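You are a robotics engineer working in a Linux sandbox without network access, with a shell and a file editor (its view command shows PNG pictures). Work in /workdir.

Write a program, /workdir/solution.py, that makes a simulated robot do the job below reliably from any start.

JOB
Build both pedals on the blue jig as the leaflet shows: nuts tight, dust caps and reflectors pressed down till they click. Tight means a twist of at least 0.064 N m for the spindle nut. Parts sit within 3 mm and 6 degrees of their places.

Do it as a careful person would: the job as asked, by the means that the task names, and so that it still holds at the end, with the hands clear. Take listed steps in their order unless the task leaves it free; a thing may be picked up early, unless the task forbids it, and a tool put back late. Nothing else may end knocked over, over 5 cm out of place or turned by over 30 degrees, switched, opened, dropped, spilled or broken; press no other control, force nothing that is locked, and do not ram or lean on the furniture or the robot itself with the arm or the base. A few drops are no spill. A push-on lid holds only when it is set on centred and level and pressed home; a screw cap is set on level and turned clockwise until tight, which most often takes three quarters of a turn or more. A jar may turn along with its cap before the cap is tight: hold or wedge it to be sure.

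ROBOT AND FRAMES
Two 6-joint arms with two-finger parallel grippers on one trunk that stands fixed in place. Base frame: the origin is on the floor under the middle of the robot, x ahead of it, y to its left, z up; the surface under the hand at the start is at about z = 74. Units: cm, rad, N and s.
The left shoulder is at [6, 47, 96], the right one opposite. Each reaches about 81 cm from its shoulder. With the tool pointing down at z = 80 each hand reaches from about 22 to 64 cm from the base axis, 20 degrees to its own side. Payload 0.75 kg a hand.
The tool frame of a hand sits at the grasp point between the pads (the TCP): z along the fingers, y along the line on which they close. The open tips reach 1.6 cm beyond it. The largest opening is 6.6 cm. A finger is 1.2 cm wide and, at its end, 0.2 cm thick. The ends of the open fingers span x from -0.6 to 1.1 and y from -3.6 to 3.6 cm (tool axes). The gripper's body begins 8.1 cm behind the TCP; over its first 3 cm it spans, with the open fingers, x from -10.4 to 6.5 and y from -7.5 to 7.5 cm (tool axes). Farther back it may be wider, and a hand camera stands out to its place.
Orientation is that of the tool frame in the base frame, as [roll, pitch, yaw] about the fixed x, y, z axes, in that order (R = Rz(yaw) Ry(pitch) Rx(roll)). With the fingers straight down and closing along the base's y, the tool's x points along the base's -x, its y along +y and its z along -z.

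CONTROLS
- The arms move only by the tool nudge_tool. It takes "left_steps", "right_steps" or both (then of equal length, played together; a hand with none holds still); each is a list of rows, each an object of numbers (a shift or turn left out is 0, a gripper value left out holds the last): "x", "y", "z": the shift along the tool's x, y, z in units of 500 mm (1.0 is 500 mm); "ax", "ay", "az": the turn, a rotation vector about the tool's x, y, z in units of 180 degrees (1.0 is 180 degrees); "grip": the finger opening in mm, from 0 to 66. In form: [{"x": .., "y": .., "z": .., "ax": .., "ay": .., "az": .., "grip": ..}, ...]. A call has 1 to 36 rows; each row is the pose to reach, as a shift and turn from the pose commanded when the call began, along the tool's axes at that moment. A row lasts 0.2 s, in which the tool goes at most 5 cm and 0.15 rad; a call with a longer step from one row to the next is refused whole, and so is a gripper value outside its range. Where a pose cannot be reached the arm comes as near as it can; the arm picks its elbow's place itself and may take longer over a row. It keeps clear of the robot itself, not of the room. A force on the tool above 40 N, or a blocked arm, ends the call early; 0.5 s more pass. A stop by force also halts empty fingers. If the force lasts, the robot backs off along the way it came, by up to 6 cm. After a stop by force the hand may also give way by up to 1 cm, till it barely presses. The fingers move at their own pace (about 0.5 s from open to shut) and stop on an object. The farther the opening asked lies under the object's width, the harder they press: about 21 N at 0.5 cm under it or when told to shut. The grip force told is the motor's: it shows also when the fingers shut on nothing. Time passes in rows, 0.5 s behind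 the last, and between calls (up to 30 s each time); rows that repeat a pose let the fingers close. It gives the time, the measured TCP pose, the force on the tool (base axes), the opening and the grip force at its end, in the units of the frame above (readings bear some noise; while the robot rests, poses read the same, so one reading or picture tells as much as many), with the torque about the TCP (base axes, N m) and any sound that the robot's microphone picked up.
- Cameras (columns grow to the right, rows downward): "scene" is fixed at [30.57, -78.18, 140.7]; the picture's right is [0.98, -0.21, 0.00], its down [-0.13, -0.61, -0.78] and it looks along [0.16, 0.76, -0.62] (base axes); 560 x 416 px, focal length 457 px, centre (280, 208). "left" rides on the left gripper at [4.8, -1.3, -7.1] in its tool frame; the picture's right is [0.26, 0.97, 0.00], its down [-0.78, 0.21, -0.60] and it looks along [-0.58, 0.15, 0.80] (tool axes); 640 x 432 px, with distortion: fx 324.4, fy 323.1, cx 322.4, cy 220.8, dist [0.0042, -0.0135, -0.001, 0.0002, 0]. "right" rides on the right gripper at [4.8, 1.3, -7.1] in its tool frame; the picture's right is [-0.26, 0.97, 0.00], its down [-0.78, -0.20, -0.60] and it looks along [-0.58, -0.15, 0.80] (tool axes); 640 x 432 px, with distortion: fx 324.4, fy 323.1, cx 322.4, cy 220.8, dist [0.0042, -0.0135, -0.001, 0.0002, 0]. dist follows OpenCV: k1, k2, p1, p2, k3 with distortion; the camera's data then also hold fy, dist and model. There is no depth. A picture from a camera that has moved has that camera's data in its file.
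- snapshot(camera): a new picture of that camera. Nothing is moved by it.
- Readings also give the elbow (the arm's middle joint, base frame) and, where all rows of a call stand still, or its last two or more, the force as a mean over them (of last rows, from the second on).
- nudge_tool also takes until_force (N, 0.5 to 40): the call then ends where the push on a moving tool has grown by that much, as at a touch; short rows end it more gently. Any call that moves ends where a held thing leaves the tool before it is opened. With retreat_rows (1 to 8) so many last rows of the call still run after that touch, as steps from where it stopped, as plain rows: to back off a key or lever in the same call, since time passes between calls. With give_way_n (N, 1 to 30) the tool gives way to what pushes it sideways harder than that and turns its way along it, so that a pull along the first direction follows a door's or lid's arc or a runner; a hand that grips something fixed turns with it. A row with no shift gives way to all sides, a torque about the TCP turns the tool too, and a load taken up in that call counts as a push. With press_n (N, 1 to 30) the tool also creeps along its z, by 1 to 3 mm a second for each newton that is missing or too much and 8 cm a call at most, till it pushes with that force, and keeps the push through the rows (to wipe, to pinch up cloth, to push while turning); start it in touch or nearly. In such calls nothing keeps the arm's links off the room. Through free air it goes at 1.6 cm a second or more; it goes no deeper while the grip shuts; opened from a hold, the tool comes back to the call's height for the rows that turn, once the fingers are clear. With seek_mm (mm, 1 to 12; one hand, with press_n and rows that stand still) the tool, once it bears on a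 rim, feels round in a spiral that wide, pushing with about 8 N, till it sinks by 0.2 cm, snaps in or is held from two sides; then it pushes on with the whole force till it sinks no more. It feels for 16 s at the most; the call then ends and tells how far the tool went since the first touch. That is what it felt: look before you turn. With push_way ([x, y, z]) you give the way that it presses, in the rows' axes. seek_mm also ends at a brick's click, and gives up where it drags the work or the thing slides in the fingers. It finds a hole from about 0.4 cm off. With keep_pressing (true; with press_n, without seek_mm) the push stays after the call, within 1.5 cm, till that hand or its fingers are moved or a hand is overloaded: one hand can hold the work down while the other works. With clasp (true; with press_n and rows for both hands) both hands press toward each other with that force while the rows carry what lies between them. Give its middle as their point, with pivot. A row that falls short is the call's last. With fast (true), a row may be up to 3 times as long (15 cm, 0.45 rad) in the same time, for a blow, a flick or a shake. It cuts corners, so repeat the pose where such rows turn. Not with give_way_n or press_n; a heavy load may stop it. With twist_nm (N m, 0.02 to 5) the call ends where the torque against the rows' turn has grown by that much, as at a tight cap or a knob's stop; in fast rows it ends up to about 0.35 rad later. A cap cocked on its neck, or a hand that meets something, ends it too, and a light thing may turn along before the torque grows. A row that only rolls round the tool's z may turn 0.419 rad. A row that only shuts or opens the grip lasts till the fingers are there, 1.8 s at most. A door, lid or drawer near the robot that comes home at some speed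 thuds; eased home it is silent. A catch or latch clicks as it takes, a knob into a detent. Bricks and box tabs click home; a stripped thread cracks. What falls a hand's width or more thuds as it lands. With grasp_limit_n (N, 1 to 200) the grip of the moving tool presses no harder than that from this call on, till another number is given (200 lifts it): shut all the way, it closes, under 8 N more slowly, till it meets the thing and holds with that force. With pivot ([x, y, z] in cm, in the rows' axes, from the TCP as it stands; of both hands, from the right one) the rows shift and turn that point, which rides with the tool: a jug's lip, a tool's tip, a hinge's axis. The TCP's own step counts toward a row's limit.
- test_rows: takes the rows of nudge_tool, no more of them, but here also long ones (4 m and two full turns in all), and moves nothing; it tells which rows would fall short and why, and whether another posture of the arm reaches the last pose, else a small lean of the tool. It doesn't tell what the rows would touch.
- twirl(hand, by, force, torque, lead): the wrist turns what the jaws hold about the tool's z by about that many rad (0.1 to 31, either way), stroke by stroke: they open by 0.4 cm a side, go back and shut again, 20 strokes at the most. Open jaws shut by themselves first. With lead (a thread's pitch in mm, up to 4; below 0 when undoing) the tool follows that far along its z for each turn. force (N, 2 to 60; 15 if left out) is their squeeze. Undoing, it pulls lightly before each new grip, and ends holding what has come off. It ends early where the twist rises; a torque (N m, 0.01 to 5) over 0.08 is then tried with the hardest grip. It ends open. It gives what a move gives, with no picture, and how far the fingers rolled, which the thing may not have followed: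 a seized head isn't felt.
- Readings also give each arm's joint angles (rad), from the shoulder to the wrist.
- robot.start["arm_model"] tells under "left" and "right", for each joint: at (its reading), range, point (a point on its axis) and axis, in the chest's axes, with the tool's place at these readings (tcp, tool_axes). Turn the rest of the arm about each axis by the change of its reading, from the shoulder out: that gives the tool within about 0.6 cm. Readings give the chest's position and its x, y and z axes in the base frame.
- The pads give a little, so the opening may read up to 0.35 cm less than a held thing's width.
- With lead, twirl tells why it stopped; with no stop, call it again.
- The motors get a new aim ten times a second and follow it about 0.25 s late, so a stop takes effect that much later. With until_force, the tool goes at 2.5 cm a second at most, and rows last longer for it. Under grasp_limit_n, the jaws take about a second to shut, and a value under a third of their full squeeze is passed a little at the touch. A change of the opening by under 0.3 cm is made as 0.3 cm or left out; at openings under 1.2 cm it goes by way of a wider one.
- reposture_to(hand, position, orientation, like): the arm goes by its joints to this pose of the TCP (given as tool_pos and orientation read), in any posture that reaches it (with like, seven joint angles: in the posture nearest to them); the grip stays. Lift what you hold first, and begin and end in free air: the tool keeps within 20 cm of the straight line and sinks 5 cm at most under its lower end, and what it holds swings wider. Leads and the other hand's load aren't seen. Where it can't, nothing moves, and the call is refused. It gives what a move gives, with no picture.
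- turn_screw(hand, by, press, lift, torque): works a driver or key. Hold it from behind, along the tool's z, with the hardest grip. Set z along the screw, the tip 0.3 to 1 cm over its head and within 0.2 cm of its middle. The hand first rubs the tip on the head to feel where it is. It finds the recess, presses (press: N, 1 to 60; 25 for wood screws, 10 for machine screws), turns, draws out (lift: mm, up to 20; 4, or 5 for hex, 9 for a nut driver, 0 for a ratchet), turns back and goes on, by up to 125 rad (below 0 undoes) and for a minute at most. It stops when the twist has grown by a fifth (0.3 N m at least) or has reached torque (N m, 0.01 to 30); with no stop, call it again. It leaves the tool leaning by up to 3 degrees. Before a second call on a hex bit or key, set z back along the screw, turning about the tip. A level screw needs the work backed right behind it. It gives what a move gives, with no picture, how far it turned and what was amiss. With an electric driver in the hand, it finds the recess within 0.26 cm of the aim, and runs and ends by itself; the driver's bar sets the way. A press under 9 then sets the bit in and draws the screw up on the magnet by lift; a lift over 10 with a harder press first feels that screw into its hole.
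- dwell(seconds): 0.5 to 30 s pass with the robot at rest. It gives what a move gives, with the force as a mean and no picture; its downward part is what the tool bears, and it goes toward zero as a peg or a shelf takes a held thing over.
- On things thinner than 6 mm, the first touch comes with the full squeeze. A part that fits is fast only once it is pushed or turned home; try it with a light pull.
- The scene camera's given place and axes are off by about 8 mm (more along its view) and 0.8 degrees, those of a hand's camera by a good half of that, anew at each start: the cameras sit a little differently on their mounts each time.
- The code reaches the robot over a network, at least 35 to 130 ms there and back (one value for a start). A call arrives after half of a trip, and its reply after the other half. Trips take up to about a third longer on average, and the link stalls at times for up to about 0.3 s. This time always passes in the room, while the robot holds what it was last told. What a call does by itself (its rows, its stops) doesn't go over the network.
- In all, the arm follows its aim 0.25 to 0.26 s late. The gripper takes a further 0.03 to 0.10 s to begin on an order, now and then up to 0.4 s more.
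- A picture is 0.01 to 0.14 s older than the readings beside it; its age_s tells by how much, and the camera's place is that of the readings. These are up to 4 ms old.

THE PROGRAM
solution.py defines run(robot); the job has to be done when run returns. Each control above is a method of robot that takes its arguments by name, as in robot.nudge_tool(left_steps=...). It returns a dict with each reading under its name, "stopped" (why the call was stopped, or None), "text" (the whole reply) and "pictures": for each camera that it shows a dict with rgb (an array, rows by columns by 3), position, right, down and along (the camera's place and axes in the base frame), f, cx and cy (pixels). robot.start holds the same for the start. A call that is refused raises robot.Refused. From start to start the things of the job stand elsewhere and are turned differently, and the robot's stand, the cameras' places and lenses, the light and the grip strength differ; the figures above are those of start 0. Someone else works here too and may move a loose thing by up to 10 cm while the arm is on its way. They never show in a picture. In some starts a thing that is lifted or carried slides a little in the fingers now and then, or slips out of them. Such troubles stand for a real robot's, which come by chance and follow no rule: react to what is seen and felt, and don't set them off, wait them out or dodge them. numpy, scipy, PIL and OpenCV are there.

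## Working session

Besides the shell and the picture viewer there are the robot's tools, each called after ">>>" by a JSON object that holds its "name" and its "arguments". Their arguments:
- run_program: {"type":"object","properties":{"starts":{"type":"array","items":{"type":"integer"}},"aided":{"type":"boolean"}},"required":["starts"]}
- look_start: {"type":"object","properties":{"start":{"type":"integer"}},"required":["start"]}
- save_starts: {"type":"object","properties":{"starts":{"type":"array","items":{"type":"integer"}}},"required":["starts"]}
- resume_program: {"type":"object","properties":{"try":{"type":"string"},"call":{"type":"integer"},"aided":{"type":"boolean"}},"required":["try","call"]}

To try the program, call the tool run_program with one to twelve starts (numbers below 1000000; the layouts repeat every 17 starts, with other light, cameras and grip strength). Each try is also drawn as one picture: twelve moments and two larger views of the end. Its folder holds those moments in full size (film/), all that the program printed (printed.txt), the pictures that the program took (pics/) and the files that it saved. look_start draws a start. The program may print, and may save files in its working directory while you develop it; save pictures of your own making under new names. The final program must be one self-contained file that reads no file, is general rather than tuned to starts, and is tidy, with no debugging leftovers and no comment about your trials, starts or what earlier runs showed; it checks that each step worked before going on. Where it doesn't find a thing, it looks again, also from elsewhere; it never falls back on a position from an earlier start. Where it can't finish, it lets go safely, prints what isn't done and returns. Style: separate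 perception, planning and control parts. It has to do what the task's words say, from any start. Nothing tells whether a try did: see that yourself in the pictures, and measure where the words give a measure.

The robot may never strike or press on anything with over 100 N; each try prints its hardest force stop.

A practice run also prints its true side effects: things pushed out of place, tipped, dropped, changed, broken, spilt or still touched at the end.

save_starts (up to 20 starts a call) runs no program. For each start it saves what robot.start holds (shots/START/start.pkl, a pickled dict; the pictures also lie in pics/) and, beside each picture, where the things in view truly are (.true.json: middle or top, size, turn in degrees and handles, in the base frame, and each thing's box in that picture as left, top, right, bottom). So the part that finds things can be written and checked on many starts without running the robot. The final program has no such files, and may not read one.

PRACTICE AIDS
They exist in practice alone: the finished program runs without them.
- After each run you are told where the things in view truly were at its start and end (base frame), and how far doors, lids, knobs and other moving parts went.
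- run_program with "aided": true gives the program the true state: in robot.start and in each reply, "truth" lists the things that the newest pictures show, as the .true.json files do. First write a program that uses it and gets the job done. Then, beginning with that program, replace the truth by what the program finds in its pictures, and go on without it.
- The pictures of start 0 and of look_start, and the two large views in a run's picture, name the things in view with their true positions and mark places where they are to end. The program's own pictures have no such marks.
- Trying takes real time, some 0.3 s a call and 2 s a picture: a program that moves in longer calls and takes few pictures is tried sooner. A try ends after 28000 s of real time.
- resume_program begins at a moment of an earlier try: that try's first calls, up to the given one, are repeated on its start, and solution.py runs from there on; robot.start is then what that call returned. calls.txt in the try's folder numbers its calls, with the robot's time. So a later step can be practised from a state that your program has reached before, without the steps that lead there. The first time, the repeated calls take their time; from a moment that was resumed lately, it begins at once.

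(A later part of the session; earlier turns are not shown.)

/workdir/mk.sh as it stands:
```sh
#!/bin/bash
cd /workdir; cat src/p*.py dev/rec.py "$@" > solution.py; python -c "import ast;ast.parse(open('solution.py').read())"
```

```bash
cd /workdir; cat src/p7_plan.py
```

```text
# ======================================================================================
# Planning: how parts are held and where they go
# ======================================================================================

def tool_axes(azimuth, lean):
    """Fingers that lean from straight down toward an azimuth. The camera rides below them and sees
    the work from the side; with a lean under zero it rides above them and sees the work from the top."""
    return rz(azimuth + math.pi * (lean < 0)) @ ry(math.pi - lean)


PAD = np.array([(x, 0, FINGER_TIP - back) for back in np.arange(0, 3, 0.04)
                for x in np.arange(-0.17 - 0.35 * back, 0.83 + 0.11 * back, 0.04)])


def pad_point(axes, depth):
    """The middle of the pads at a depth over their lowest corner, in the tool's frame."""
    heights = PAD @ axes[2]
    return PAD[np.abs(heights - heights.min() - depth) < 0.04].mean(0)


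def pad_pose(point, axes, depth):
    return pose(point - axes @ pad_point(axes, depth), axes)


# The tool's pose on a part, the point held, by how much the closing fingers turn the part, and the ways
# in which the hand may come: from 0, along the fingers, to 1, straight down.
Grasp = collections.namedtuple('Grasp', 'tool point width opening skew cost ways')


def grasps(point, width, opening, depth, leans, azimuths=(0,), skews=(0,), cost=0.0):
    """Grasps of a point from many ways, in degrees; with no depth, by the very ends of the fingers."""
    result = []
    for lean, sign, azimuth, skew in itertools.product(leans, (1, -1), azimuths, skews):
        axes = tool_axes((azimuth + skew) * DEG, sign * lean * DEG)
        pad = pad_point(axes * np.sign(90 - lean), depth) if depth else np.array([0.3, 0, 1.2])
        result.append(Grasp(pose(point - axes @ pad, axes), np.array(point, float), width, opening, skew * DEG,
                            cost + (skew / 14) ** 2, (0, 0.5, 1) if depth else (0,)))
    return result


LEANS = (26, 33, 40, 47, 54)
GRASPS = {
    'spindle': grasps((0, 0, 4.2), 1.12, 3.0, 1.15, (35, 42, 49, 55), range(0, 180, 10)),
    'seal': grasps((0, 0, 0.15), 2.1, 3.4, 0.55, LEANS),
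    'inner bearing': grasps((0, 0, 0.25), 2.14, 3.4, 0.65, LEANS),
    'outer bearing': grasps((0, 0, 0.25), 1.62, 3.0, 0.5, LEANS),
    'washer': grasps((0, 0, 0.1), 1.6, 3.0, 0.45, LEANS),
    'nut': grasps((0, 0, 0.3), 1.3, 2.8, 0.5, LEANS, (30,), (0, 10, -10, 20, -20)),
    'cap': (grasps((0, 0, 1.1), 2.5, 4.0, 0.7, (*LEANS, 61, 68, 126, 133, 140))
            + grasps((0, 0, 1.5), 2.5, 3.8, 0.5, range(38, 54, 2), (0, 5), cost=2)),
    'reflector': (grasps((0, 0, 5.7), 0.44, 2.4, 0.6, (24, 30, 36, 42, 48, 54), (90,))
                  + grasps((0, 0, 5.6), 1.3, 2.8, 0.5, (38, 45, 52), cost=3)),
    'body': (grasps((0, 0, 8.0), 2.04, 4.5, 1.1, (12, *LEANS, 61), skews=(0, 10, -10, 20, -20))
             + grasps((2.6, 0, 7.9), 1.98, 4.5, 0.9, (*LEANS, 61), (0, 180), (0, 10, -10, 20, -20), cost=2)
             + grasps((0, 0, 8.65), 2.06, 3.4, 0.22, (40, 47, 54, 61, 68), range(40, 150, 10), cost=4)
             + grasps((0, 0, 5.7), 1.82, 3.2, None, (58, 64, 70), (90,), cost=7))}
GRIP_LIMITS = {'seal': 8, 'cap': 22}

# The heights of a part's foot where it meets what takes it, where it is surely in, where it is let go
# and where it then rests; how far off centre it may be; the lean that shows the work best, and the
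# cost of leaning the other way.
Fit = collections.namedtuple('Fit', 'entry deep release seat snug lean other_way')
FITS = {
    'spindle': Fit(1.9, 0.45, 0.05, 0.0, 0.3, 35, 4),
    'seal': Fit(SPINDLE_LENGTH, 4.0, 2.9, 2.35, 0.4, 33, 4),
    'inner bearing': Fit(SPINDLE_LENGTH, 4.2, 3.15, 2.65, 0.4, 33, 4),
    'body': Fit(SPINDLE_LENGTH, 2.98, 2.7, 2.65, 0.4, 36, 1),
    'outer bearing': Fit(SPINDLE_LENGTH, 12.3, 11.85, 10.97, 0.15, -33, 12),
    'washer': Fit(SPINDLE_LENGTH, 12.3, 11.95, 11.45, 0.15, -33, 12),
    'nut': Fit(SPINDLE_LENGTH, 12.75, 11.9, 12.45, 0.1, -33, 12),
    'cap': Fit(SPINDLE_LENGTH, 11.8, 10.9, 11.45, 0.1, -33, 3),
    'reflector': Fit(FRAME_TOP, 4.3, 3.4, 2.6, 0.4, 42, 5)}


class Place:
    """Where a part of a kind belongs on a pedal; reflectors have one at each end of the body."""

    def __init__(self, pedal, kind, part, end=0):
        self.pedal, self.kind, self.part, self.end, self.fit = pedal, kind, part, end, FITS[kind]
        self.yaws = np.arange(0, {'body': 180, 'nut': 60}.get(kind, 1), 10) * DEG
        self.done = False

    def __str__(self):
        return f"the {'left' if self.pedal.side > 0 else 'right'} pedal's {self.kind}"

    @property
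    def base(self):
        return self.pedal.body if self.end else self.pedal.sway

    def local(self, height, yaw=0.0):
        return pose((self.end * CHANNEL_X, 0, height), rz(yaw))

    def pose(self, height, yaw=0.0):
        return self.base.pose @ self.local(height, yaw)


# ======================================================================================
# Planning: reach, room and ways
# ======================================================================================

def gripper_points(side):
    """Points on the gripper's bar, housing and cameras, in the tool's frame."""
    def prism(half, corners):
        return np.array([(x, y, z) for y in (-half, half) for x, z in corners], float), 'black'

    return Shape([box((-3.2, 2.9), 7.6, (-11.1, -8.1), 'black'), box(3, 4, (-23, -11.1), 'black'),
                  prism(2.3, ((-10.5, -9.4), (-6.4, -11.3), (-11.7, -12), (-7.6, -13.9))),
                  prism(2, ((-7, -11.5), (-7.6, -13.9), (-2.5, -11.5), (-2.5, -15))),
                  box((3.9, 6.5), (-1.3 * side - 1.2, -1.3 * side + 1.2), (-9.3, -6.7), 'black')]).surface(1.1)


GRIPPER = {side: gripper_points(side) for side in (1, -1)}
FINGER = finger_shape(1).surface(0.7)
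STAND_OFF = 7.0
LIFT = 2.6
RUN_UP = 14 * DEG


@functools.cache
def load_points(kind):
    return SHAPES[kind].surface(0.9)


def raised(tools, height):
    """One pose or many, moved up."""
    result = np.array(tools)
    result[..., 2, 3] += height
    return result


def backed(tools, way):
    """One pose of the tool or many, drawn back along the fingers."""
    return tools @ pose(-way * EZ)


def approach(tool, way, share):
    """The pose that lies a share of the stand-off before a grasp, on one of its ways."""
    return shifted(tool, share * (STAND_OFF - 2 * way) * unit(way * EZ - (1 - way) * tool[:3, 2]))


def push_pose(body_pose, angle, way, end, axes):
    """The tool's pose at which shut fingertips touch one end of a body that has turned by an angle, to turn it on one way."""
    frame = body_pose @ pose(axes=rz(angle))
    ahead = frame[:3, 1] * end * way
    tips = np.vstack([(PAD + np.outer(0.18 + 0.43 * (FINGER_TIP - PAD[:, 2]), EY)) * [1, side, 1] for side in (1, -1)]) @ axes.T
    tips = tips[tips[:, 2] < tips[:, 2].min() + 0.65]
    middle = np.array([*tips[:, :2].mean(0), tips[:, 2].min()])
    contact = apply(frame, (4.0 * end, -0.99 * end * way, FRAME_TOP - 0.65))
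    return pose(contact - middle - ahead * ((tips - middle) @ ahead).max(), axes)


def blend(start, end, share):
    """The pose that lies a share of the way from start to end."""
    rotation = turn(share * turn_vector(end[:3, :3] @ start[:3, :3].T)) @ start[:3, :3]
    return pose(start[:3, 3] + share * (end[:3, 3] - start[:3, 3]), rotation)


def steps_between(start, end, shift, angle):
    """How many steps of a shift and an angle at most lie between two poses, as a fraction."""
    far = np.linalg.norm(end[:3, 3] - start[:3, 3]) / shift
    return max(far, np.linalg.norm(turn_vector(end[:3, :3] @ start[:3, :3].T)) / angle)


def straight(hand, start, end, step):
    """Joint readings along the straight way of the true tool from one pose to another."""
    count = max(1, math.ceil(steps_between(start, end, step, step * 0.045)))
    return [hand.kinematics.confine(hand.joints_for(blend(start, end, (k + 1) / count))) for k in range(count)]


def paced(hand, corners, step):
    """Joint readings through others, with even steps of the tool that start and end gently."""
    fine = np.vstack([np.linspace(a, b, math.ceil(np.abs(b - a).max() / 0.06) + 2)[:-1]
                      for a, b in zip(corners, corners[1:])] + [corners[-1]])
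    tools = [hand.tool_at(q) for q in fine]
    way = np.cumsum([0] + [steps_between(a, b, step, 0.135) + 1e-9 for a, b in zip(tools, tools[1:])])
    count = math.ceil(way[-1]) + 1
    steps = np.minimum(1, np.minimum(np.arange(count) + 1, count - np.arange(count)) / 2)
    marks = np.cumsum(steps) * way[-1] / steps.sum()
    return list(np.column_stack([np.interp(marks, way, column) for column in fine.T]))


# The first leg of a part's way: who takes it how, where it goes, and whether that is its place.
Leg = collections.namedtuple('Leg', 'cost hand grasp target final')


class Planner:
    """Weighs poses by how easily an arm reaches them and how much room they leave."""

    REGRASP = 9.0

    def __init__(self, scene):
        self.scene = scene

    @staticmethod
    def strain(hand, runs):
        """The cost of holding each run of tool poses (poses by runs): a stretched arm or straight wrist is unsteady."""
        q = hand.joints_for(np.asarray(runs))
        cost = (0.89 / np.maximum(q[..., 2], 0.1)) ** 5 + (0.25 / np.maximum(q[..., 4], 0.01)) ** 2
        cost += np.sum((np.maximum(np.abs(q[..., 3:]) - [1.4, 1.75, 2.5], 0) / [0.7, 0.2, 0.35]) ** 2, axis=-1)
        cost += (np.maximum(q[..., 1] - 1.16, 0) / 0.03) ** 2
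        smooth = np.abs(np.diff(q, axis=0)).max(axis=(0, -1), initial=0) < 1.4
        return np.where(hand.kinematics.allows(q).all(0) & smooth, (cost.max(0) + cost[0]) / 2, np.inf)

    @staticmethod
    def _points(hand, tool, gap, load):
        """Points on the gripper with the forearm, and on the fingers with their load."""
        elbow, wrist = hand.kinematics.forward(hand.joints_for(tool))[1][2:4] + hand.shoulder
        forearm = np.linspace(wrist, elbow, 12)[:, None] + 4.5 * np.vstack([np.eye(3), -np.eye(3)])
        tips = [(FINGER + gap / 2 * EY) * [1, side, 1] for side in (1, -1)]
        tips += [apply(load.local, load_points(load.name))] if load else []
        return np.vstack([apply(tool, GRIPPER[hand.side]), *forearm]), apply(tool, np.vstack(tips))

    def room(self, hand, tool, gap, load=None, skip=()):
        """How far the gripper, and how far the fingers with their load, stay from everything else."""
        bulk, tips = self._points(hand, tool, gap, load)
        points = np.vstack([bulk, tips])
        free = np.concatenate([bulk[:, 2], tips[:, 2] + 0.5]) - self.scene.floor
        for thing in self.scene.things:
            if thing not in skip and thing.parent is not hand.tool:
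                local = apply(inverse(thing.pose), points)
                near = np.linalg.norm(local - thing.shape.middle, axis=1) < thing.shape.radius + 3
                if near.any():
                    free[near] = np.minimum(free[near], thing.shape.distance(local[near]))
        return free[:len(bulk)].min(), free[len(bulk):].min()

    def crowding(self, hand, tools, gap, skip=()):
        """The cost of the least room at some poses."""
        cost = 0.0
        for tool in tools:
            bulk, tips = self.room(hand, tool, gap, skip=skip)
            if bulk < 0.3 or tips < -0.1:
                return np.inf
            cost = max(cost, (max(1.6 - bulk, 0) / 0.5) ** 2 + (max(0.5 - tips, 0) / 0.3) ** 2)
        return cost

    def choose(self, runs, costs, gap, hands=None, skip=()):
        """The cost, hand and index of the best of many runs of tool poses (poses by runs)."""
        hands, runs, best = hands or self.scene.hands, np.asarray(runs), (np.inf, None, None)
        totals = np.array([self.strain(hand, runs) + costs for hand in hands])
        for h, k in zip(*np.unravel_index(np.argsort(totals, axis=None)[:300], totals.shape)):
            if totals[h, k] >= best[0] - 0.2:
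                break
            total = totals[h, k] + self.crowding(hands[h], runs[:, k], gap, skip)
            best = (total, hands[h], k) if total < best[0] else best
        if best[1] is None:
            raise Mishap('neither hand gets there')
        return best

    def _aloft(self, hand, tool, height, gap, load):
        """A pose raised until nothing hangs under a height, and drawn in and righted as far as the arm needs."""
        tool = raised(tool, max(0, height - np.vstack(self._points(hand, tool, gap, load))[:, 2].min()))
        wrist = tool[:3, 3] - Kinematics.HAND * tool[:3, 2] - hand.shoulder
        excess = np.hypot(*wrist[:2]) - math.sqrt(max(58.8 ** 2 - wrist[2] ** 2, 400))
        return hand.tool_at(hand.kinematics.confine(hand.joints_for(shifted(tool, -max(excess, 0) * unit(wrist * [1, 1, 0])))))

    def route(self, hand, target, gap, load=None):
        """Joint readings on the lowest way to a pose that keeps well clear of everything."""
        start, best = hand.tool.pose, (-np.inf, None)
        ends = [(end[:3, 3], min(self.room(hand, end, gap, load)) - 0.3) for end in (start, target)]
        for height in (0, 80, 85, 91, 94, 98, 102):
            first, last = (self._aloft(hand, end, height, gap, load) if height else end for end in (start, target))
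            rise = [hand.joints, *straight(hand, start, first, 2)]
            drop = [hand.joints_for(last), *straight(hand, last, target, 2)]
            legs = ((rise, 3.0), ([rise[-1], drop[0]], 4.2), (drop, 3.0))
            path = [q for corners, step in legs if np.abs(corners[-1] - corners[0]).max() > 0.004
                    for q in paced(hand, corners, step)] or drop[-1:]
            margin = np.inf
            for tool in map(hand.tool_at, path):
                need = min(2.2, *(room + 0.25 * np.linalg.norm(tool[:3, 3] - at) for at, room in ends))
                margin = min(margin, min(self.room(hand, tool, gap, load)) - need)
                if margin < best[0]:
                    break
            best = max(best, (margin, path), key=lambda pair: pair[0])
            if margin >= 0:
                break
        if best[0] < -1.7:
            raise Mishap('no free way leads there')
        return best[1]

    def vantage(self, point, distance, sight=-EZ, hands=None):
        """A hand and a pose from which its camera sees a point, about along a line of sight."""
        options = []
        for hand in hands or self.scene.hands:
            axes = [tool_axes(azimuth * DEG, lean * DEG) for azimuth in range(-120, 121, 12) for lean in range(-59, 45, 8)]
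            cameras = np.array([pose(axes=one) for one in axes]) @ hand.mount
            tools = np.array([pose(point - distance * camera[:3, 2] - camera[:3, 3], one) for camera, one in zip(cameras, axes)])
            costs = 30 * (1 - cameras[:, :3, 2] @ unit(sight)) + 0.3 * np.abs(hand.joints_for(tools) - hand.joints).max(1)
            with contextlib.suppress(Mishap):
                cost, _, k = self.choose([tools], costs, 6.6, [hand])
                options.append((cost, hand, tools[k]))
        if not options:
            raise Mishap('neither hand gets a view there')
        return min(options, key=lambda option: option[0])[1:]

    def fingertips(self, point, depth, gap, azimuths, costs=lambda azimuth: 0, skip=()):
        """A hand and the tool's axes for working at a point with the pads, while the tool turns by some azimuths."""
        attitudes = [(azimuth * DEG, lean * DEG) for azimuth in range(-110, 111, 5) for lean in (-44, -36, -28, 22, 30, 37, 44, 51)]
        runs = [[pad_pose(point, tool_axes(azimuth + by, lean), depth) for azimuth, lean in attitudes] for by in azimuths]
        totals = [((lean - 30 * DEG * np.sign(lean)) / 0.3) ** 2 + (lean < 0) + costs(azimuth) for azimuth, lean in attitudes]
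        _, hand, k = self.choose([*runs, backed(np.array(runs[0]), 4)], totals, gap, skip=skip)
        return hand, tool_axes(*attitudes[k])

    def sweep(self, body, by):
        """A hand, an end of the body and the tool's axes for pushing the body round by an angle."""
        options = [(end, tool_axes(azimuth * DEG, lean * DEG)) for end in (1, -1) for azimuth in range(-105, 106, 15)
                   for lean in (-38, -25, 15, 30, 43)]
        angles = np.linspace(-RUN_UP * np.sign(by), by, 4)
        runs = np.array([[push_pose(body.pose, angle, np.sign(by), *option) for option in options] for angle in angles])
        riding = [thing for thing in self.scene.things if body in (thing, thing.parent)]
        _, hand, k = self.choose([raised(runs[0], 3), *runs], 0, 0, skip=riding)
        return hand, *options[k]

    def _rests(self, part):
        """Poses in which a part may be set down on clear spots of the table."""
        grid = np.array([(x, y, TABLE + 0.3) for x in np.arange(29.0, 52) for y in np.arange(-54.0, 55)])
        reach = max(part.shape.radius, 2.0) + 2.5
        for thing in self.scene.things:
            if thing is not part:
                grid = grid[thing.shape.distance(apply(inverse(thing.pose), grid), reach) >= reach]
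        spots = {tuple(grid[np.argmin(np.linalg.norm(grid[:, :2] - wish, axis=1)), :2])
                 for wish in ((34, 0), (41, 0), (38, 9), (38, -9), (48, 48), (48, -48)) if len(grid)}
        return [pose(np.array([*spot, TABLE + height]) - rz(yaw) @ axes @ part.shape.middle * [1, 1, 0], rz(yaw) @ axes)
                for spot in sorted(spots) for axes, height in RESTS[part.name].values()
                if part.name != 'body' or axes[2, 2] > 0.5
                for yaw in np.arange(0, 360 if abs(axes[2, 2]) < 0.5 else PERIODS.get(part.name, 1), 20) * DEG]

    def parking(self, part):
        """The pose on the table in which a held part is set down most easily; if need be, just as it hangs."""
        rests = self._rests(part)
        low = part.pose[2, 3] - apply(part.pose, part.shape.points)[:, 2].min()
        hanging = [pose((*rest[:2, 3], TABLE + low), part.pose[:3, :3]) for rest in rests[::3]]
        tools = np.reshape(rests + hanging, (-1, 4, 4)) @ inverse(part.local)
        costs = (np.arccos(np.clip(-tools[:, 2, 2], -1, 1)) / 0.7) ** 4 + 30 * (np.arange(len(tools)) >= len(rests))
        return (rests + hanging)[self.choose([raised(tools, 0.5), raised(tools, LIFT)], costs, part.grasp.opening, [part.holder])[2]]

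    def grasp_pose(self, part_pose, grasp, share=0.0):
        """The tool's pose for a grasp, raised where the fingertips would dig into what lies under the part;
        or the pose a share of the stand-off before that."""
        tool = part_pose @ grasp.tool
        level = self.scene.level_at(apply(part_pose, [grasp.point]))[0]
        return approach(raised(tool, max(0, level + 0.06 - apply(tool, PAD)[:, 2].min())), grasp.ways[0], share)

    def plan(self, place, detour=None):
        """The first leg of the best way to bring a part to its place. With a detour the part is set down
        in between; if that is left open, only where it pays. A leg of infinite cost means there is no way."""
        leg = self._search(place, self._rests(place.part) if detour else [], detour)
        if detour is None and leg.cost > self.REGRASP + 5:
            leg = self._search(place, self._rests(place.part), detour)
        return leg

    def _search(self, place, rests, detour):
        """Finds the cheapest chain of grasps over a part's poses; room is only checked along chains that look best."""
        part, fit, hands = place.part, place.fit, self.scene.hands
        holds = GRASPS[part.name] + ([part.grasp._replace(tool=inverse(part.local))] if part.state == 'held' else [])
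        spins = np.array([pose(axes=rz(yaw * DEG)) for yaw in range(0, 360, PERIODS.get(part.name, 10))])
        poses, stops = np.array([part.pose, *rests, *(place.pose(fit.release + 0.4, yaw) for yaw in place.yaws)]), len(rests) + 1
        tools = poses[:, None, None] @ (spins @ np.array([hold.tool for hold in holds])[:, None])
        rises = np.where(np.arange(len(poses)) < stops, LIFT, fit.entry + 0.8 - fit.release)

        tilt, slope = np.arccos(np.clip(-tools[..., 2, 2], -1, 1)) / DEG, np.abs(tools[..., 2, 1])
        attitude = (np.maximum(tilt - 45, 0) / 15) ** 2 + (slope / 0.2) ** 2
        attitude[stops:] = ((tilt[stops:] - abs(fit.lean)) / 14) ** 2 + fit.other_way * (tools[stops:, ..., 2, 0] * fit.lean > 0)
        attitude[stops:] += (part.name == 'body') * np.abs(place.yaws - math.pi / 2)[:, None, None]
        attitude[1:stops] += self.REGRASP
        usable = (tilt < 74) & (slope < 0.45)
        cost = np.full((len(hands), *usable.shape), np.inf)
        some = tools[usable]
        for h, hand in enumerate(hands):
            runs = [backed(some, STAND_OFF), some, raised(some, rises[np.nonzero(usable)[0]])]
            cost[h][usable] = self.strain(hand, runs[1:]) + attitude[usable] + np.minimum(0.1 * self.strain(hand, runs[:2]), 4)
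        checked, ways = np.zeros(cost.shape, bool), collections.defaultdict(int)
        if part.state == 'held':
            cost[:, 0], checked[:, 0] = np.inf, True
            cost[hands.index(part.holder), 0, -1, 0] = 0

        for _ in range(600):
            chain, total = self._cheapest(cost, stops, np.array([hold.cost for hold in holds]), detour)
            fresh = [index for index in chain if not checked[index]]
            if not fresh:
                break
            for h, p, g, s in fresh:
                tool = self.grasp_pose(poses[p] @ spins[s], holds[g]) if p < stops else tools[p, g, s]
                extra, ways[h, p, g, s] = self._access(hands[h], tool, rises[p], holds[g], p == 0, part)
                cost[h, p, g, s] += extra
                checked[h, p, g, s] = True
        if fresh or not chain:
            return Leg(np.inf, None, None, None, False)
        (h, _, g, s), (_, p, _, t) = chain[:2]
        grasp = holds[g]._replace(tool=spins[s] @ holds[g].tool, point=apply(spins[s], holds[g].point), ways=(ways[chain[0]],))
        return Leg(total, hands[h], grasp, tools[p, g, t] @ inverse(grasp.tool), p >= stops)

    def _access(self, hand, tool, rise, grasp, taking, part):
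        """The cost of the room at a grasp, over it and on the best way to it or from it; and that way."""
        gap, best = grasp.opening - 0.4 * (not taking), (np.inf, 0)
        least = self.crowding(hand, [tool, raised(tool, rise / 2), raised(tool, rise)], gap, [part])
        for way in grasp.ways if taking else (0,):
            run = [approach(tool, way, share) for share in (0.5, 1)]
            if least + 2 * way < best[0] and hand.reaches(run[1]):
                best = min(best, (max(least, self.crowding(hand, run, gap, [part])) + 2 * way, way))
        return best

    @staticmethod
    def _cheapest(cost, stops, grasp_costs, detour):
        """The indices (hand, pose, grasp, spin) of takes and puts from the first pose to a pose beyond stops, and their cost."""
        def onward(end=None):
            return (least + value[:, None])[:, 1:end].min(1, initial=np.inf) + grasp_costs

        least, value = cost.min(3), np.where(np.arange(cost.shape[1]) < stops, np.inf, 0)
        for _ in range(2 * (stops > 1)):
            value[:stops] = (least[:, :stops] + onward()[:, None]).min(axis=(0, 2))
        end = stops if detour else None
        total, chain, p = (least[:, 0] + onward(end)).min(), [], 0
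        while p < stops and np.isfinite(total) and len(chain) < 8:
            h, g = np.unravel_index(np.argmin(least[:, p] + onward(end)), least[:, p].shape)
            following = 1 + np.argmin((least[h, :, g] + value)[1:end])
            chain += [(h, at, g, np.argmin(cost[h, at, g])) for at in (p, following)]
            p, end = following, None
        return chain, total
```

```bash
cd /workdir; sed -i 's/MAX_MISHAPS., 3/MAX_MISHAPS'"'"', 5/' dev/stop_on.py; cat dev/stop_on.py; ./mk.sh dev/stop_on.py; cat src/p5_hand.py src/p6_scene.py
```

```text
def prepare(job):
    seen = []
    inner = Mishap.__init__
    def m(s, *a):
        inner(s, *a); seen.append(a)
    Mishap.__init__ = m
    def stop(*a):
        if len(seen) >= globals().get('MAX_MISHAPS', 5): raise Halt
    hook(Job, 'build', before=stop)
# ======================================================================================
# Perception: where the hands truly are
# ======================================================================================

class Kinematics:
    """An arm's joints and its tool pose, from the shoulder. side is 1 on the left and -1 on the right."""

    UPPER, FORE, HAND = np.array([5.955, 0, 30]), 30.0, 19.973
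    LOW = np.array([-2.9, -1.75, 0.42, -2.95, 0.1, -2.98])
    HIGH = np.array([2.9, 1.212, 3.0, 2.95, 2.12, 2.98])
    SPARE = np.array([0.1, 0.009, 0.08, 0.08, 0.05, 0.05])

    def __init__(self, side):
        self.sign = -side

    def forward(self, q):
        """The tool's pose, and a point on each joint's axis with that axis."""
        waist = rz(self.sign * q[0])
        elbow = waist @ ry(q[1]) @ self.UPPER
        forearm = waist @ ry(q[1] + q[2])
        wrist = elbow + self.FORE * forearm[:, 2]
        rolled = forearm @ rz(self.sign * q[3])
        axes = rolled @ ry(q[4]) @ rz(self.sign * q[5])
        points = np.array([0 * EZ, 0 * EZ, elbow, wrist, wrist, wrist])
        lines = np.array([self.sign * EZ, waist[:, 1], waist[:, 1], self.sign * forearm[:, 2], rolled[:, 1],
                          self.sign * axes[:, 2]])
        return pose(wrist + self.HAND * axes[:, 2], axes), points, lines

    def jacobian(self, q, offset=(0, 0, 0)):
        """Shift and turn per joint of a point that rides on the tool."""
        tool, points, lines = self.forward(q)
        return np.vstack([np.cross(lines, apply(tool, offset) - points).T, lines.T])

    def solve(self, tool):
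        """The joint angles, elbow up, that bring the tool to a pose, or to each of many, or stretch the arm toward it."""
        x, y, z = np.moveaxis(tool[..., :3, 3] - self.HAND * tool[..., :3, 2], -1, 0)
        upper, crank = math.hypot(*self.UPPER), math.atan2(self.UPPER[0], self.UPPER[2])
        bend = np.arccos(np.clip((x * x + y * y + z * z - upper ** 2 - self.FORE ** 2) / (2 * upper * self.FORE), -1, 1))
        waist = np.arctan2(y, x)
        lean = np.arctan2(np.hypot(x, y), z) - np.arctan2(self.FORE * np.sin(bend), upper + self.FORE * np.cos(bend))
        (cw, cp), (sw, sp) = np.cos([waist, lean + bend]), np.sin([waist, lean + bend])
        forearm = np.array([[cw * cp, sw * cp, -sp], [-sw, cw, 0 * cw], [cw * sp, sw * sp, cp]])
        m = np.einsum('ij...,...jk->ik...', forearm, tool[..., :3, :3])
        return np.stack([self.sign * waist, lean - crank, bend + crank, self.sign * np.arctan2(m[1, 2], m[0, 2]),
                         np.arccos(np.clip(m[2, 2], -1, 1)), self.sign * np.arctan2(m[2, 1], -m[2, 0])], -1)

    def allows(self, q):
        return np.all((q > self.LOW) & (q < self.HIGH), axis=-1)

    def confine(self, q):
        return np.clip(q, self.LOW - self.SPARE, self.HIGH + self.SPARE)


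class Links:
    """The joints' readings with their unknown offsets, as a frame of the belief."""

    def __init__(self, base, kinematics):
        self.parent, self.kinematics = base, kinematics
        self.reading, self.offsets = np.zeros(6), np.zeros(6)
        self.rows = base.belief.add(self, np.array([0.8, 0.8, 0.8, 2.0, 1.5, 4.0]) * DEG)

    def correct(self, delta):
        self.offsets = self.offsets + delta

    def placed(self, delta):
        above, jacobian = self.parent.placed(delta)
        tool, points, lines = self.kinematics.forward(self.reading + self.offsets + delta[self.rows])
        lines = lines @ above[:3, :3].T
        jacobian[:, self.rows] = np.vstack([np.cross(apply(above, points), lines).T, lines.T])
        return above @ tool, jacobian

    @property
    def pose(self):
        return self.parent.pose @ self.kinematics.forward(self.reading + self.offsets)[0]


def camera_pose(picture):
    axes = np.column_stack([picture['right'], picture['down'], picture['along']])
    return pose(picture['position'], Rotation.from_matrix(axes).as_matrix())


class Hand:
    """The true tool, fingers and camera of one arm, as the readings and the pictures tell them."""

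    SLACK = spread(0.05, 0.12)

    def __init__(self, belief, name, start):
        self.name, self.side = name, 1 if name == 'left' else -1
        self.kinematics = Kinematics(self.side)
        self.shoulder = np.array(start['arm_model'][name]['point'][1]) + start['chest position']
        self.links = Links(Frame(belief, None, pose(self.shoulder), spread(0.4, 0.4)), self.kinematics)
        self.flange = Frame(belief, self.links, pose(), spread(0.1, 0.2))
        self.tool = Frame(belief, self.flange, pose(), self.SLACK)
        self.mount = inverse(self._reading(start)) @ camera_pose(start['pictures'][name])
        self.camera = Frame(belief, self.tool, self.mount, spread(0.4, 0.4))
        self.fingers = [Thing(belief, 'finger', finger_shape(s), self.tool, pose(), spread(0, 0)) for s in (-1, 1)]
        self.read_pose = self.latest = self._reading(start)
        self.gap, self.squeeze, self.force, self.torque = 0.0, 0.0, np.zeros(3), np.zeros(3)
        self.read(start)

    def _reading(self, reply):
        return pose(reply[self.name + '_tool_pos'], Rotation.from_euler('xyz', reply[self.name + '_orientation']).as_matrix())

    def read(self, reply):
        self.gap, self.squeeze = reply[self.name + '_finger_gap'], reply[self.name + '_gripper_force']
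        self.force, self.torque = (np.array(reply[self.name + key], float) for key in ('_ft_force', '_torque'))
        for finger, s in zip(self.fingers, (-1, 1)):
            finger.reset(self.tool, pose(EY * s * self.gap / 2), spread([0, 0.02, 0], 0))
        self.latest = self._reading(reply)
        self.moved_to(self.latest)

    def moved_to(self, reading):
        """Takes a new reading; what the last pictures told about the slack fades with the way gone."""
        way = np.linalg.norm(reading[:3, 3] - self.read_pose[:3, 3]) / 25 + 0.002
        way += np.linalg.norm(turn_vector(reading[:3, :3] @ self.read_pose[:3, :3].T))
        keep, tool = math.exp(-way), self.tool
        tool.local = pose(keep * tool.local[:3, 3], turn(keep * turn_vector(tool.local[:3, :3])))
        tool.belief.cov[tool.rows] *= keep
        tool.belief.cov[:, tool.rows] *= keep
        tool.loosen(self.SLACK * math.sqrt(1 - keep ** 2))
        self.read_pose = reading
        self.links.reading = self.kinematics.solve(shifted(reading, -self.shoulder))

    @property
    def joints(self):
        return self.links.reading

    def joints_for(self, tool):
        """The readings at which the true tool has a pose."""
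        local = inverse(self.links.parent.pose) @ tool @ inverse(self.flange.local @ self.tool.local)
        return self.kinematics.solve(local) - self.links.offsets

    def tool_at(self, joints):
        local = self.kinematics.forward(joints + self.links.offsets)[0]
        return self.links.parent.pose @ local @ self.flange.local @ self.tool.local

    def reaches(self, tool):
        return self.kinematics.allows(self.joints_for(tool))


# ======================================================================================
# Perception: finding the things
# ======================================================================================

PALETTE = ('table', 'wood', 'jig', 'green', 'orange', 'black', 'white')
TELLTALE = {'body': 'green', 'cap': 'black', 'seal': 'black', 'reflector': 'orange'}
TABLE_AREA = np.array([[18.0, -61.0], [92.0, 61.0]])


class Mishap(Exception):
    """A step went wrong; the text says how."""


def grown(mask, pixels):
    return cv2.dilate(mask.astype(np.uint8), np.ones((2 * pixels + 1,) * 2, np.uint8)) > 0


def on_table(points):
    return np.all((points[..., :2] > TABLE_AREA[0]) & (points[..., :2] < TABLE_AREA[1]), axis=-1)


class HandView(View):
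    """A picture by a hand's camera, with the colour class of each pixel and what the fingers leave free."""

    def __init__(self, picture, hand, things):
        super().__init__(picture, hand.camera, things + hand.fingers)
        self.hand, self.reading = hand, camera_pose(picture) @ inverse(hand.mount)
        self.recall()
        self.fit(hand.fingers)

    def recall(self, things=None):
        """Puts the hand back, in the belief, to where it took this picture, and takes up things found since."""
        self.hand.moved_to(self.reading)
        if things is not None:
            self.things = things + self.hand.fingers
        return self

    def free(self):
        covered = sum(self.silhouette(finger.shape.solids, finger.pose) for finger in self.hand.fingers)
        return ~grown(covered, 8)

    def classes(self):
        """Each pixel's place in the palette; the table tells the light's colour."""
        smooth = cv2.GaussianBlur(self.features, (0, 0), 0.8)
        table = self.free & (np.abs(smooth - NOMINAL[COLOUR_ID['table']]) < [0.45, 0.12, 0.17]).all(2)
        if table.mean() > 0.03:
            smooth -= (np.median(smooth[table], axis=0) - NOMINAL[COLOUR_ID['table']]) * [1, 0.6, 0.6]
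        errors = [np.square(smooth - NOMINAL[COLOUR_ID[name]]) @ np.float32([0.3, 1, 1]) for name in PALETTE]
        return np.argmin(errors, axis=0)

    def coloured(self, name):
        return self.free & (self.classes == PALETTE.index(name))

    def strange(self, kind):
        """The pixels that no known thing explains and that may show a part of a kind, and all it may show in."""
        known = np.zeros(self.free.shape, np.uint8)
        for thing in self.things:
            self.silhouette(thing.shape.solids[thing.name == 'tray':], thing.pose, known)
        unknown = self.free & ~grown(known, 3)
        if kind in TELLTALE:
            return unknown & self.coloured(TELLTALE[kind]), unknown
        contrast = cv2.GaussianBlur(self.features - colour_features(cv2.medianBlur(self.rgb, 51)), (0, 0), 0.8)
        return unknown & (np.linalg.norm(contrast, axis=2) > 0.13), unknown


def best_patch(views, colour, level, patch, rim, yaws, allowed=lambda places: True):
    """The pose on the table at which a patch of a colour, with other colours in a rim round it, fits the views best.
    Patch and rim are rectangles given by two corners."""
    cell = 0.5
    grid = np.stack(np.meshgrid(*(np.arange(low, high, cell) for low, high in TABLE_AREA.T), [level], indexing='ij'), -1)[:, :, 0]
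    votes, seen = np.zeros(grid.shape[:2]), np.zeros(grid.shape[:2])
    for view in views:
        pixels = view.recall().pixels(grid).astype(np.float32)
        visible, coloured = (cv2.remap(mask.astype(np.uint8), pixels, None, cv2.INTER_NEAREST)
                             for mask in (view.free, view.coloured(colour)))
        votes, seen = votes + 2.0 * coloured - visible, seen + visible
    span = np.arange(-50, 51) * cell
    best = (-np.inf, None)
    for yaw in yaws:
        local = np.stack(np.meshgrid(span, span, indexing='ij'), -1) @ rz(yaw)[:2, :2]
        inner, outer = (np.all((local > corners[0]) & (local < corners[1]), axis=2) for corners in (patch, rim))
        score = cv2.filter2D(votes / (seen + 0.5), -1, 2.0 * inner - outer, borderType=cv2.BORDER_CONSTANT)
        place = np.unravel_index(np.argmax(np.where(allowed(grid), score, -np.inf)), score.shape)
        best = max(best, (score[place] / outer.sum(), pose(grid[place], rz(yaw))), key=lambda pair: pair[0])
    return best


class Part(Thing):
    """A part of a pedal. Its state is 'lost', 'free', 'held' or 'built'; a held one has a holder and a grasp."""

    def __init__(self, belief, kind):
        super().__init__(belief, kind, SHAPES[kind], None, pose(), spread(0, 0))
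        self.state, self.holder, self.grasp = 'lost', None, None

    @property
    def centre(self):
        return apply(self.pose, self.shape.middle)

    def lose(self):
        self.attach(None)
        self.state, self.holder = 'lost', None


class Pedal:
    """One socket of the jig. A spindle rocks in it under a push, so all that is built rides on a frame that may sway."""

    def __init__(self, jig, side):
        self.side, self.body = side, None
        self.seat = Frame(jig.belief, jig, pose((0, side * SOCKET_Y, SOCKET_FLOOR)), spread(0.03, [0.4, 0.4, 0]))
        self.sway = Frame(jig.belief, self.seat, pose(), spread(0, 0))

    def rock(self, degrees, rise=0.0):
        """Expects the spindle upright and seated, give or take an angle and a height."""
        self.sway.reset(self.seat, pose(), spread([degrees / 60, degrees / 60, degrees / 30 + rise], [degrees, degrees, 0]))

    @property
    def yaw(self):
        """The body's turn against the jig's own axes; in line with the jig it is a quarter turn."""
        return math.atan2(self.body.local[1, 0], self.body.local[0, 0])


class Scene:
    """The hands, the fixed things and the parts, as far as they are known."""

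    def __init__(self, robot):
        self.robot, self.belief = robot, Belief()
        self.hands = [Hand(self.belief, name, robot.start) for name in ('left', 'right')]
        self.jig = Thing(self.belief, 'jig', jig_shape(), None, pose(), spread(0, 0))
        self.leaflet = Thing(self.belief, 'leaflet', leaflet_shape(), None, pose(), spread(0, 0))
        self.trays = {side: Thing(self.belief, 'tray', tray_shape(side), None, pose(), spread(0, 0)) for side in (1, -1)}
        self.kits = {side: [Part(self.belief, name.strip(' 12')) for name in (*TRAY_PLACES, 'body', 'cap')] for side in (1, -1)}
        self.parts = self.kits[1] + self.kits[-1]
        self.pedals = {side: Pedal(self.jig, side) for side in (1, -1)}
        self.fixed = []

    @property
    def floor(self):
        """The height over which only known things stand."""
        return TABLE if self.fixed else TABLE + 16

    @property
    def things(self):
        return self.fixed + [part for part in self.parts if part.state != 'lost']

    def view(self, hand):
        return HandView(self.robot.snapshot(camera=hand.name)['pictures'][hand.name], hand, self.things)

    @contextlib.contextmanager
    def recalling(self):
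        """Lets older views be used, and afterwards puts the hands back where they are."""
        yield
        for hand in self.hands:
            hand.moved_to(hand.latest)

    @contextlib.contextmanager
    def imagining(self, moves):
        """Lets parts stand elsewhere for a while; each move is a part, a parent frame and a pose in it."""
        before = [(part, part.parent, part.local) for part, _, _ in moves]
        for part, parent, local in moves:
            part.parent, part.local = parent, local
        yield
        for part, parent, local in before:
            part.parent, part.local = parent, local

    def group(self, base):
        """A fixed thing with the parts that stand in it."""
        def root(frame):
            return root(frame.parent) if frame.parent else frame
        return [thing for thing in self.things if root(thing) is base]

    def anchor(self, view, skip=()):
        """Fits the jig and the trays with what they hold, which also tells where the hand is."""
        supports = [(view.fit([thing for thing in self.group(base) if thing not in skip]), view.count)
                    for base in (self.jig, *self.trays.values())]
        return sum(support * count for support, count in supports) / (sum(count for _, count in supports) + 1)

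    def lay_out(self, views):
        """Finds the jig, the trays with their parts and the leaflet in views from above; tells whether it did."""
        rough = spread([1.0, 1.0, 0.01], [0.01, 0.01, 3])
        score, place = best_patch(views, 'jig', TABLE + JIG_TOP, ((-1.8, -9.2), (1.8, 9.2)), ((-4, -12), (4, 12)),
                                  np.arange(-88, 90, 4) * DEG)
        self.jig.reset(None, shifted(place, -JIG_TOP * EZ), rough)
        for side, tray in self.trays.items():
            found, place = best_patch(views, 'wood', TABLE + TRAY_HEIGHT, ((-11.5, -12.5), (11.5, 12.5)), ((-14, -15), (14, 15)),
                                      np.arange(-45, 46, 3) * DEG, lambda at: side * (at[..., 1] - self.jig.position[1]) > 5)
            tray.reset(None, place @ pose(-tray.shape.centres[0] * [1, 1, 0]), rough)
            score = min(score, found)
            for part, at in zip(self.kits[side], TRAY_PLACES.values()):
                yaw = {'nut': 30, 'reflector': 90}.get(part.name, 0) * DEG
                part.reset(tray, pose(np.multiply(at, [1, side, 1]), rz(yaw)), spread([0.06, 0.06, 0.02], [0.5, 0.5, 2]))
                part.state = 'free'
        if score < 0.15:
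            return False
        self.fixed = [self.jig, *self.trays.values()]
        views = sorted(views, key=lambda view: -np.sum(view.coloured('wood')) - 4 * np.sum(view.coloured('jig')))
        supports = [self.anchor(view.recall(self.things)) for view in views]
        _, place = best_patch(views, 'white', TABLE, ((0, -21), (5, 21)), ((-3, -23), (5, 23)), np.arange(-30, 31, 3) * DEG,
                              lambda at: at[..., 0] > self.jig.position[0] + 5)
        self.leaflet.reset(None, place, rough)
        self.fixed.append(self.leaflet)
        for view in views:
            view.recall(self.things).fit([self.leaflet])
        return np.median(supports) > 0.5

    def level_at(self, points):
        """The height of the table, tray or jig under each point."""
        levels = np.full(len(points), TABLE)
        for thing, solid in ((self.trays[1], 0), (self.trays[-1], 0), (self.jig, 0), (self.jig, 1)):
            corners, local = thing.shape.solids[solid], apply(inverse(thing.pose), points)
            over = np.all((local > corners.min(0))[:, :2] & (local < corners.max(0))[:, :2], axis=1)
            levels[over] = thing.position[2] + corners[:, 2].max()
        return levels

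    def _guesses(self, view, part, blob, unknown):
        """Resting poses of a part whose silhouettes cover a blob, each with its overlap."""
        def middle(mask):
            moments = cv2.moments(mask.astype(np.uint8), True)
            return np.array([moments['m10'], moments['m01']]) / max(moments['m00'], 1)

        shape, pixel, area, guesses = part.shape, middle(blob), blob.sum(), []
        for (name, (axes, height)), rise in itertools.product(RESTS[part.name].items(), (0, 0.5, TRAY_HEIGHT, JIG_TOP)):
            centre = view.on_level(pixel, TABLE + rise + height + (axes @ shape.middle)[2])
            around = centre + 0.3 * shape.radius * np.array([0 * EX, EX, -EX, EY, -EY])
            if not on_table(centre) or np.abs(self.level_at(around) - TABLE - rise).min() > 0.2:
                continue
            lying = abs(axes[2, 2]) < 0.5
            for yaw in np.arange(0, 360 if lying else {'body': 180, 'nut': 60}.get(part.name, 1), 15) * DEG:
                place = pose(centre - rz(yaw) @ axes @ shape.middle, rz(yaw) @ axes)
                covered = view.silhouette(shape.solids, place) & unknown
                if 0.3 * area < covered.sum() < 3 * area:
                    place = shifted(place, centre - view.on_level(middle(covered), centre[2]))
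                    whole = view.silhouette(shape.solids, place)
                    shared = np.sum(whole & blob)
                    overlap = shared / (np.sum(whole & unknown) + area - shared)
                    guesses.append((overlap * min(1, 1.5 * shared / max(whole.sum(), 1)), name, place))
        return sorted(guesses, key=lambda guess: -guess[0])

    def spot(self, part, views, near=None, within=np.inf):
        """Looks for a loose part among what the views leave unexplained; tells whether it was found."""
        last, known, part.state, blobs = part.pose, int(on_table(part.position) and part.position[2] < TABLE + 6), 'lost', []
        for view in views:
            mask, unknown = view.recall(self.things).strange(part.name)
            count, labels, sizes, centres = cv2.connectedComponentsWithStats(grown(mask, 2).astype(np.uint8))
            for k in range(1, count):
                at = view.on_level(centres[k], TABLE + 1)
                size = sizes[k, 2:4].max() * np.linalg.norm(at - view.camera.position) / view.focal[0] / part.shape.radius
                if 0.9 < size < 6 and (near is None or np.linalg.norm((at - near)[:2]) < within):
                    guesses = self._guesses(view, part, mask & (labels == k), unknown)
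                    blobs += [(guesses, view)] if guesses and guesses[0][0] > 0.3 else []
        tries = sorted(blobs, key=lambda blob: -blob[0][0][0])[:6] or [([], views[0])] * known
        for guesses, view in tries:
            places = [last] * known
            for rest in RESTS[part.name]:
                places += [place for _, name, place in guesses if name == rest][:3]
            if self._place(part, view.recall(self.things + [part]), places):
                for other in views:
                    if other is not view:
                        other.recall(self.things).fit([part])
                return True
        part.reset(None, last, spread(0, 0))
        return False

    @staticmethod
    def _place(part, view, places):
        """Takes the best fitting of some poses for a part, level or leaning; tells whether one fits."""
        def score(place, doubt):
            part.reset(None, place, doubt)
            support, delta, _ = view.match([part])
            return support + 0.6 * view.likeness(part, delta)

        level, leaning = spread([0.4, 0.4, 0.04], [1, 1, 8]), spread([0.5, 0.5, 0.4], 12)
        options = sorted(((score(place, level), place, level) for place in places), key=lambda option: -option[0])
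        options += [(score(place, leaning) - 0.07, place, leaning) for _, place, _ in options[:3]]
        part.reset(None, *max(options, key=lambda option: option[0])[1:])
        if view.fit([part], 0.58) >= 0.58:
            part.state = 'free'
        return part.state == 'free'

    def check_loose(self, view, skip):
        """Gives up the places of loose parts that should show in a view and don't: they have been moved."""
        for part in self.parts:
            if part.state == 'free' and part.parent is None and part is not skip and part.name in TELLTALE:
                if view.fit([part]) < 0.3 and view.count > 45:
                    part.lose()
```

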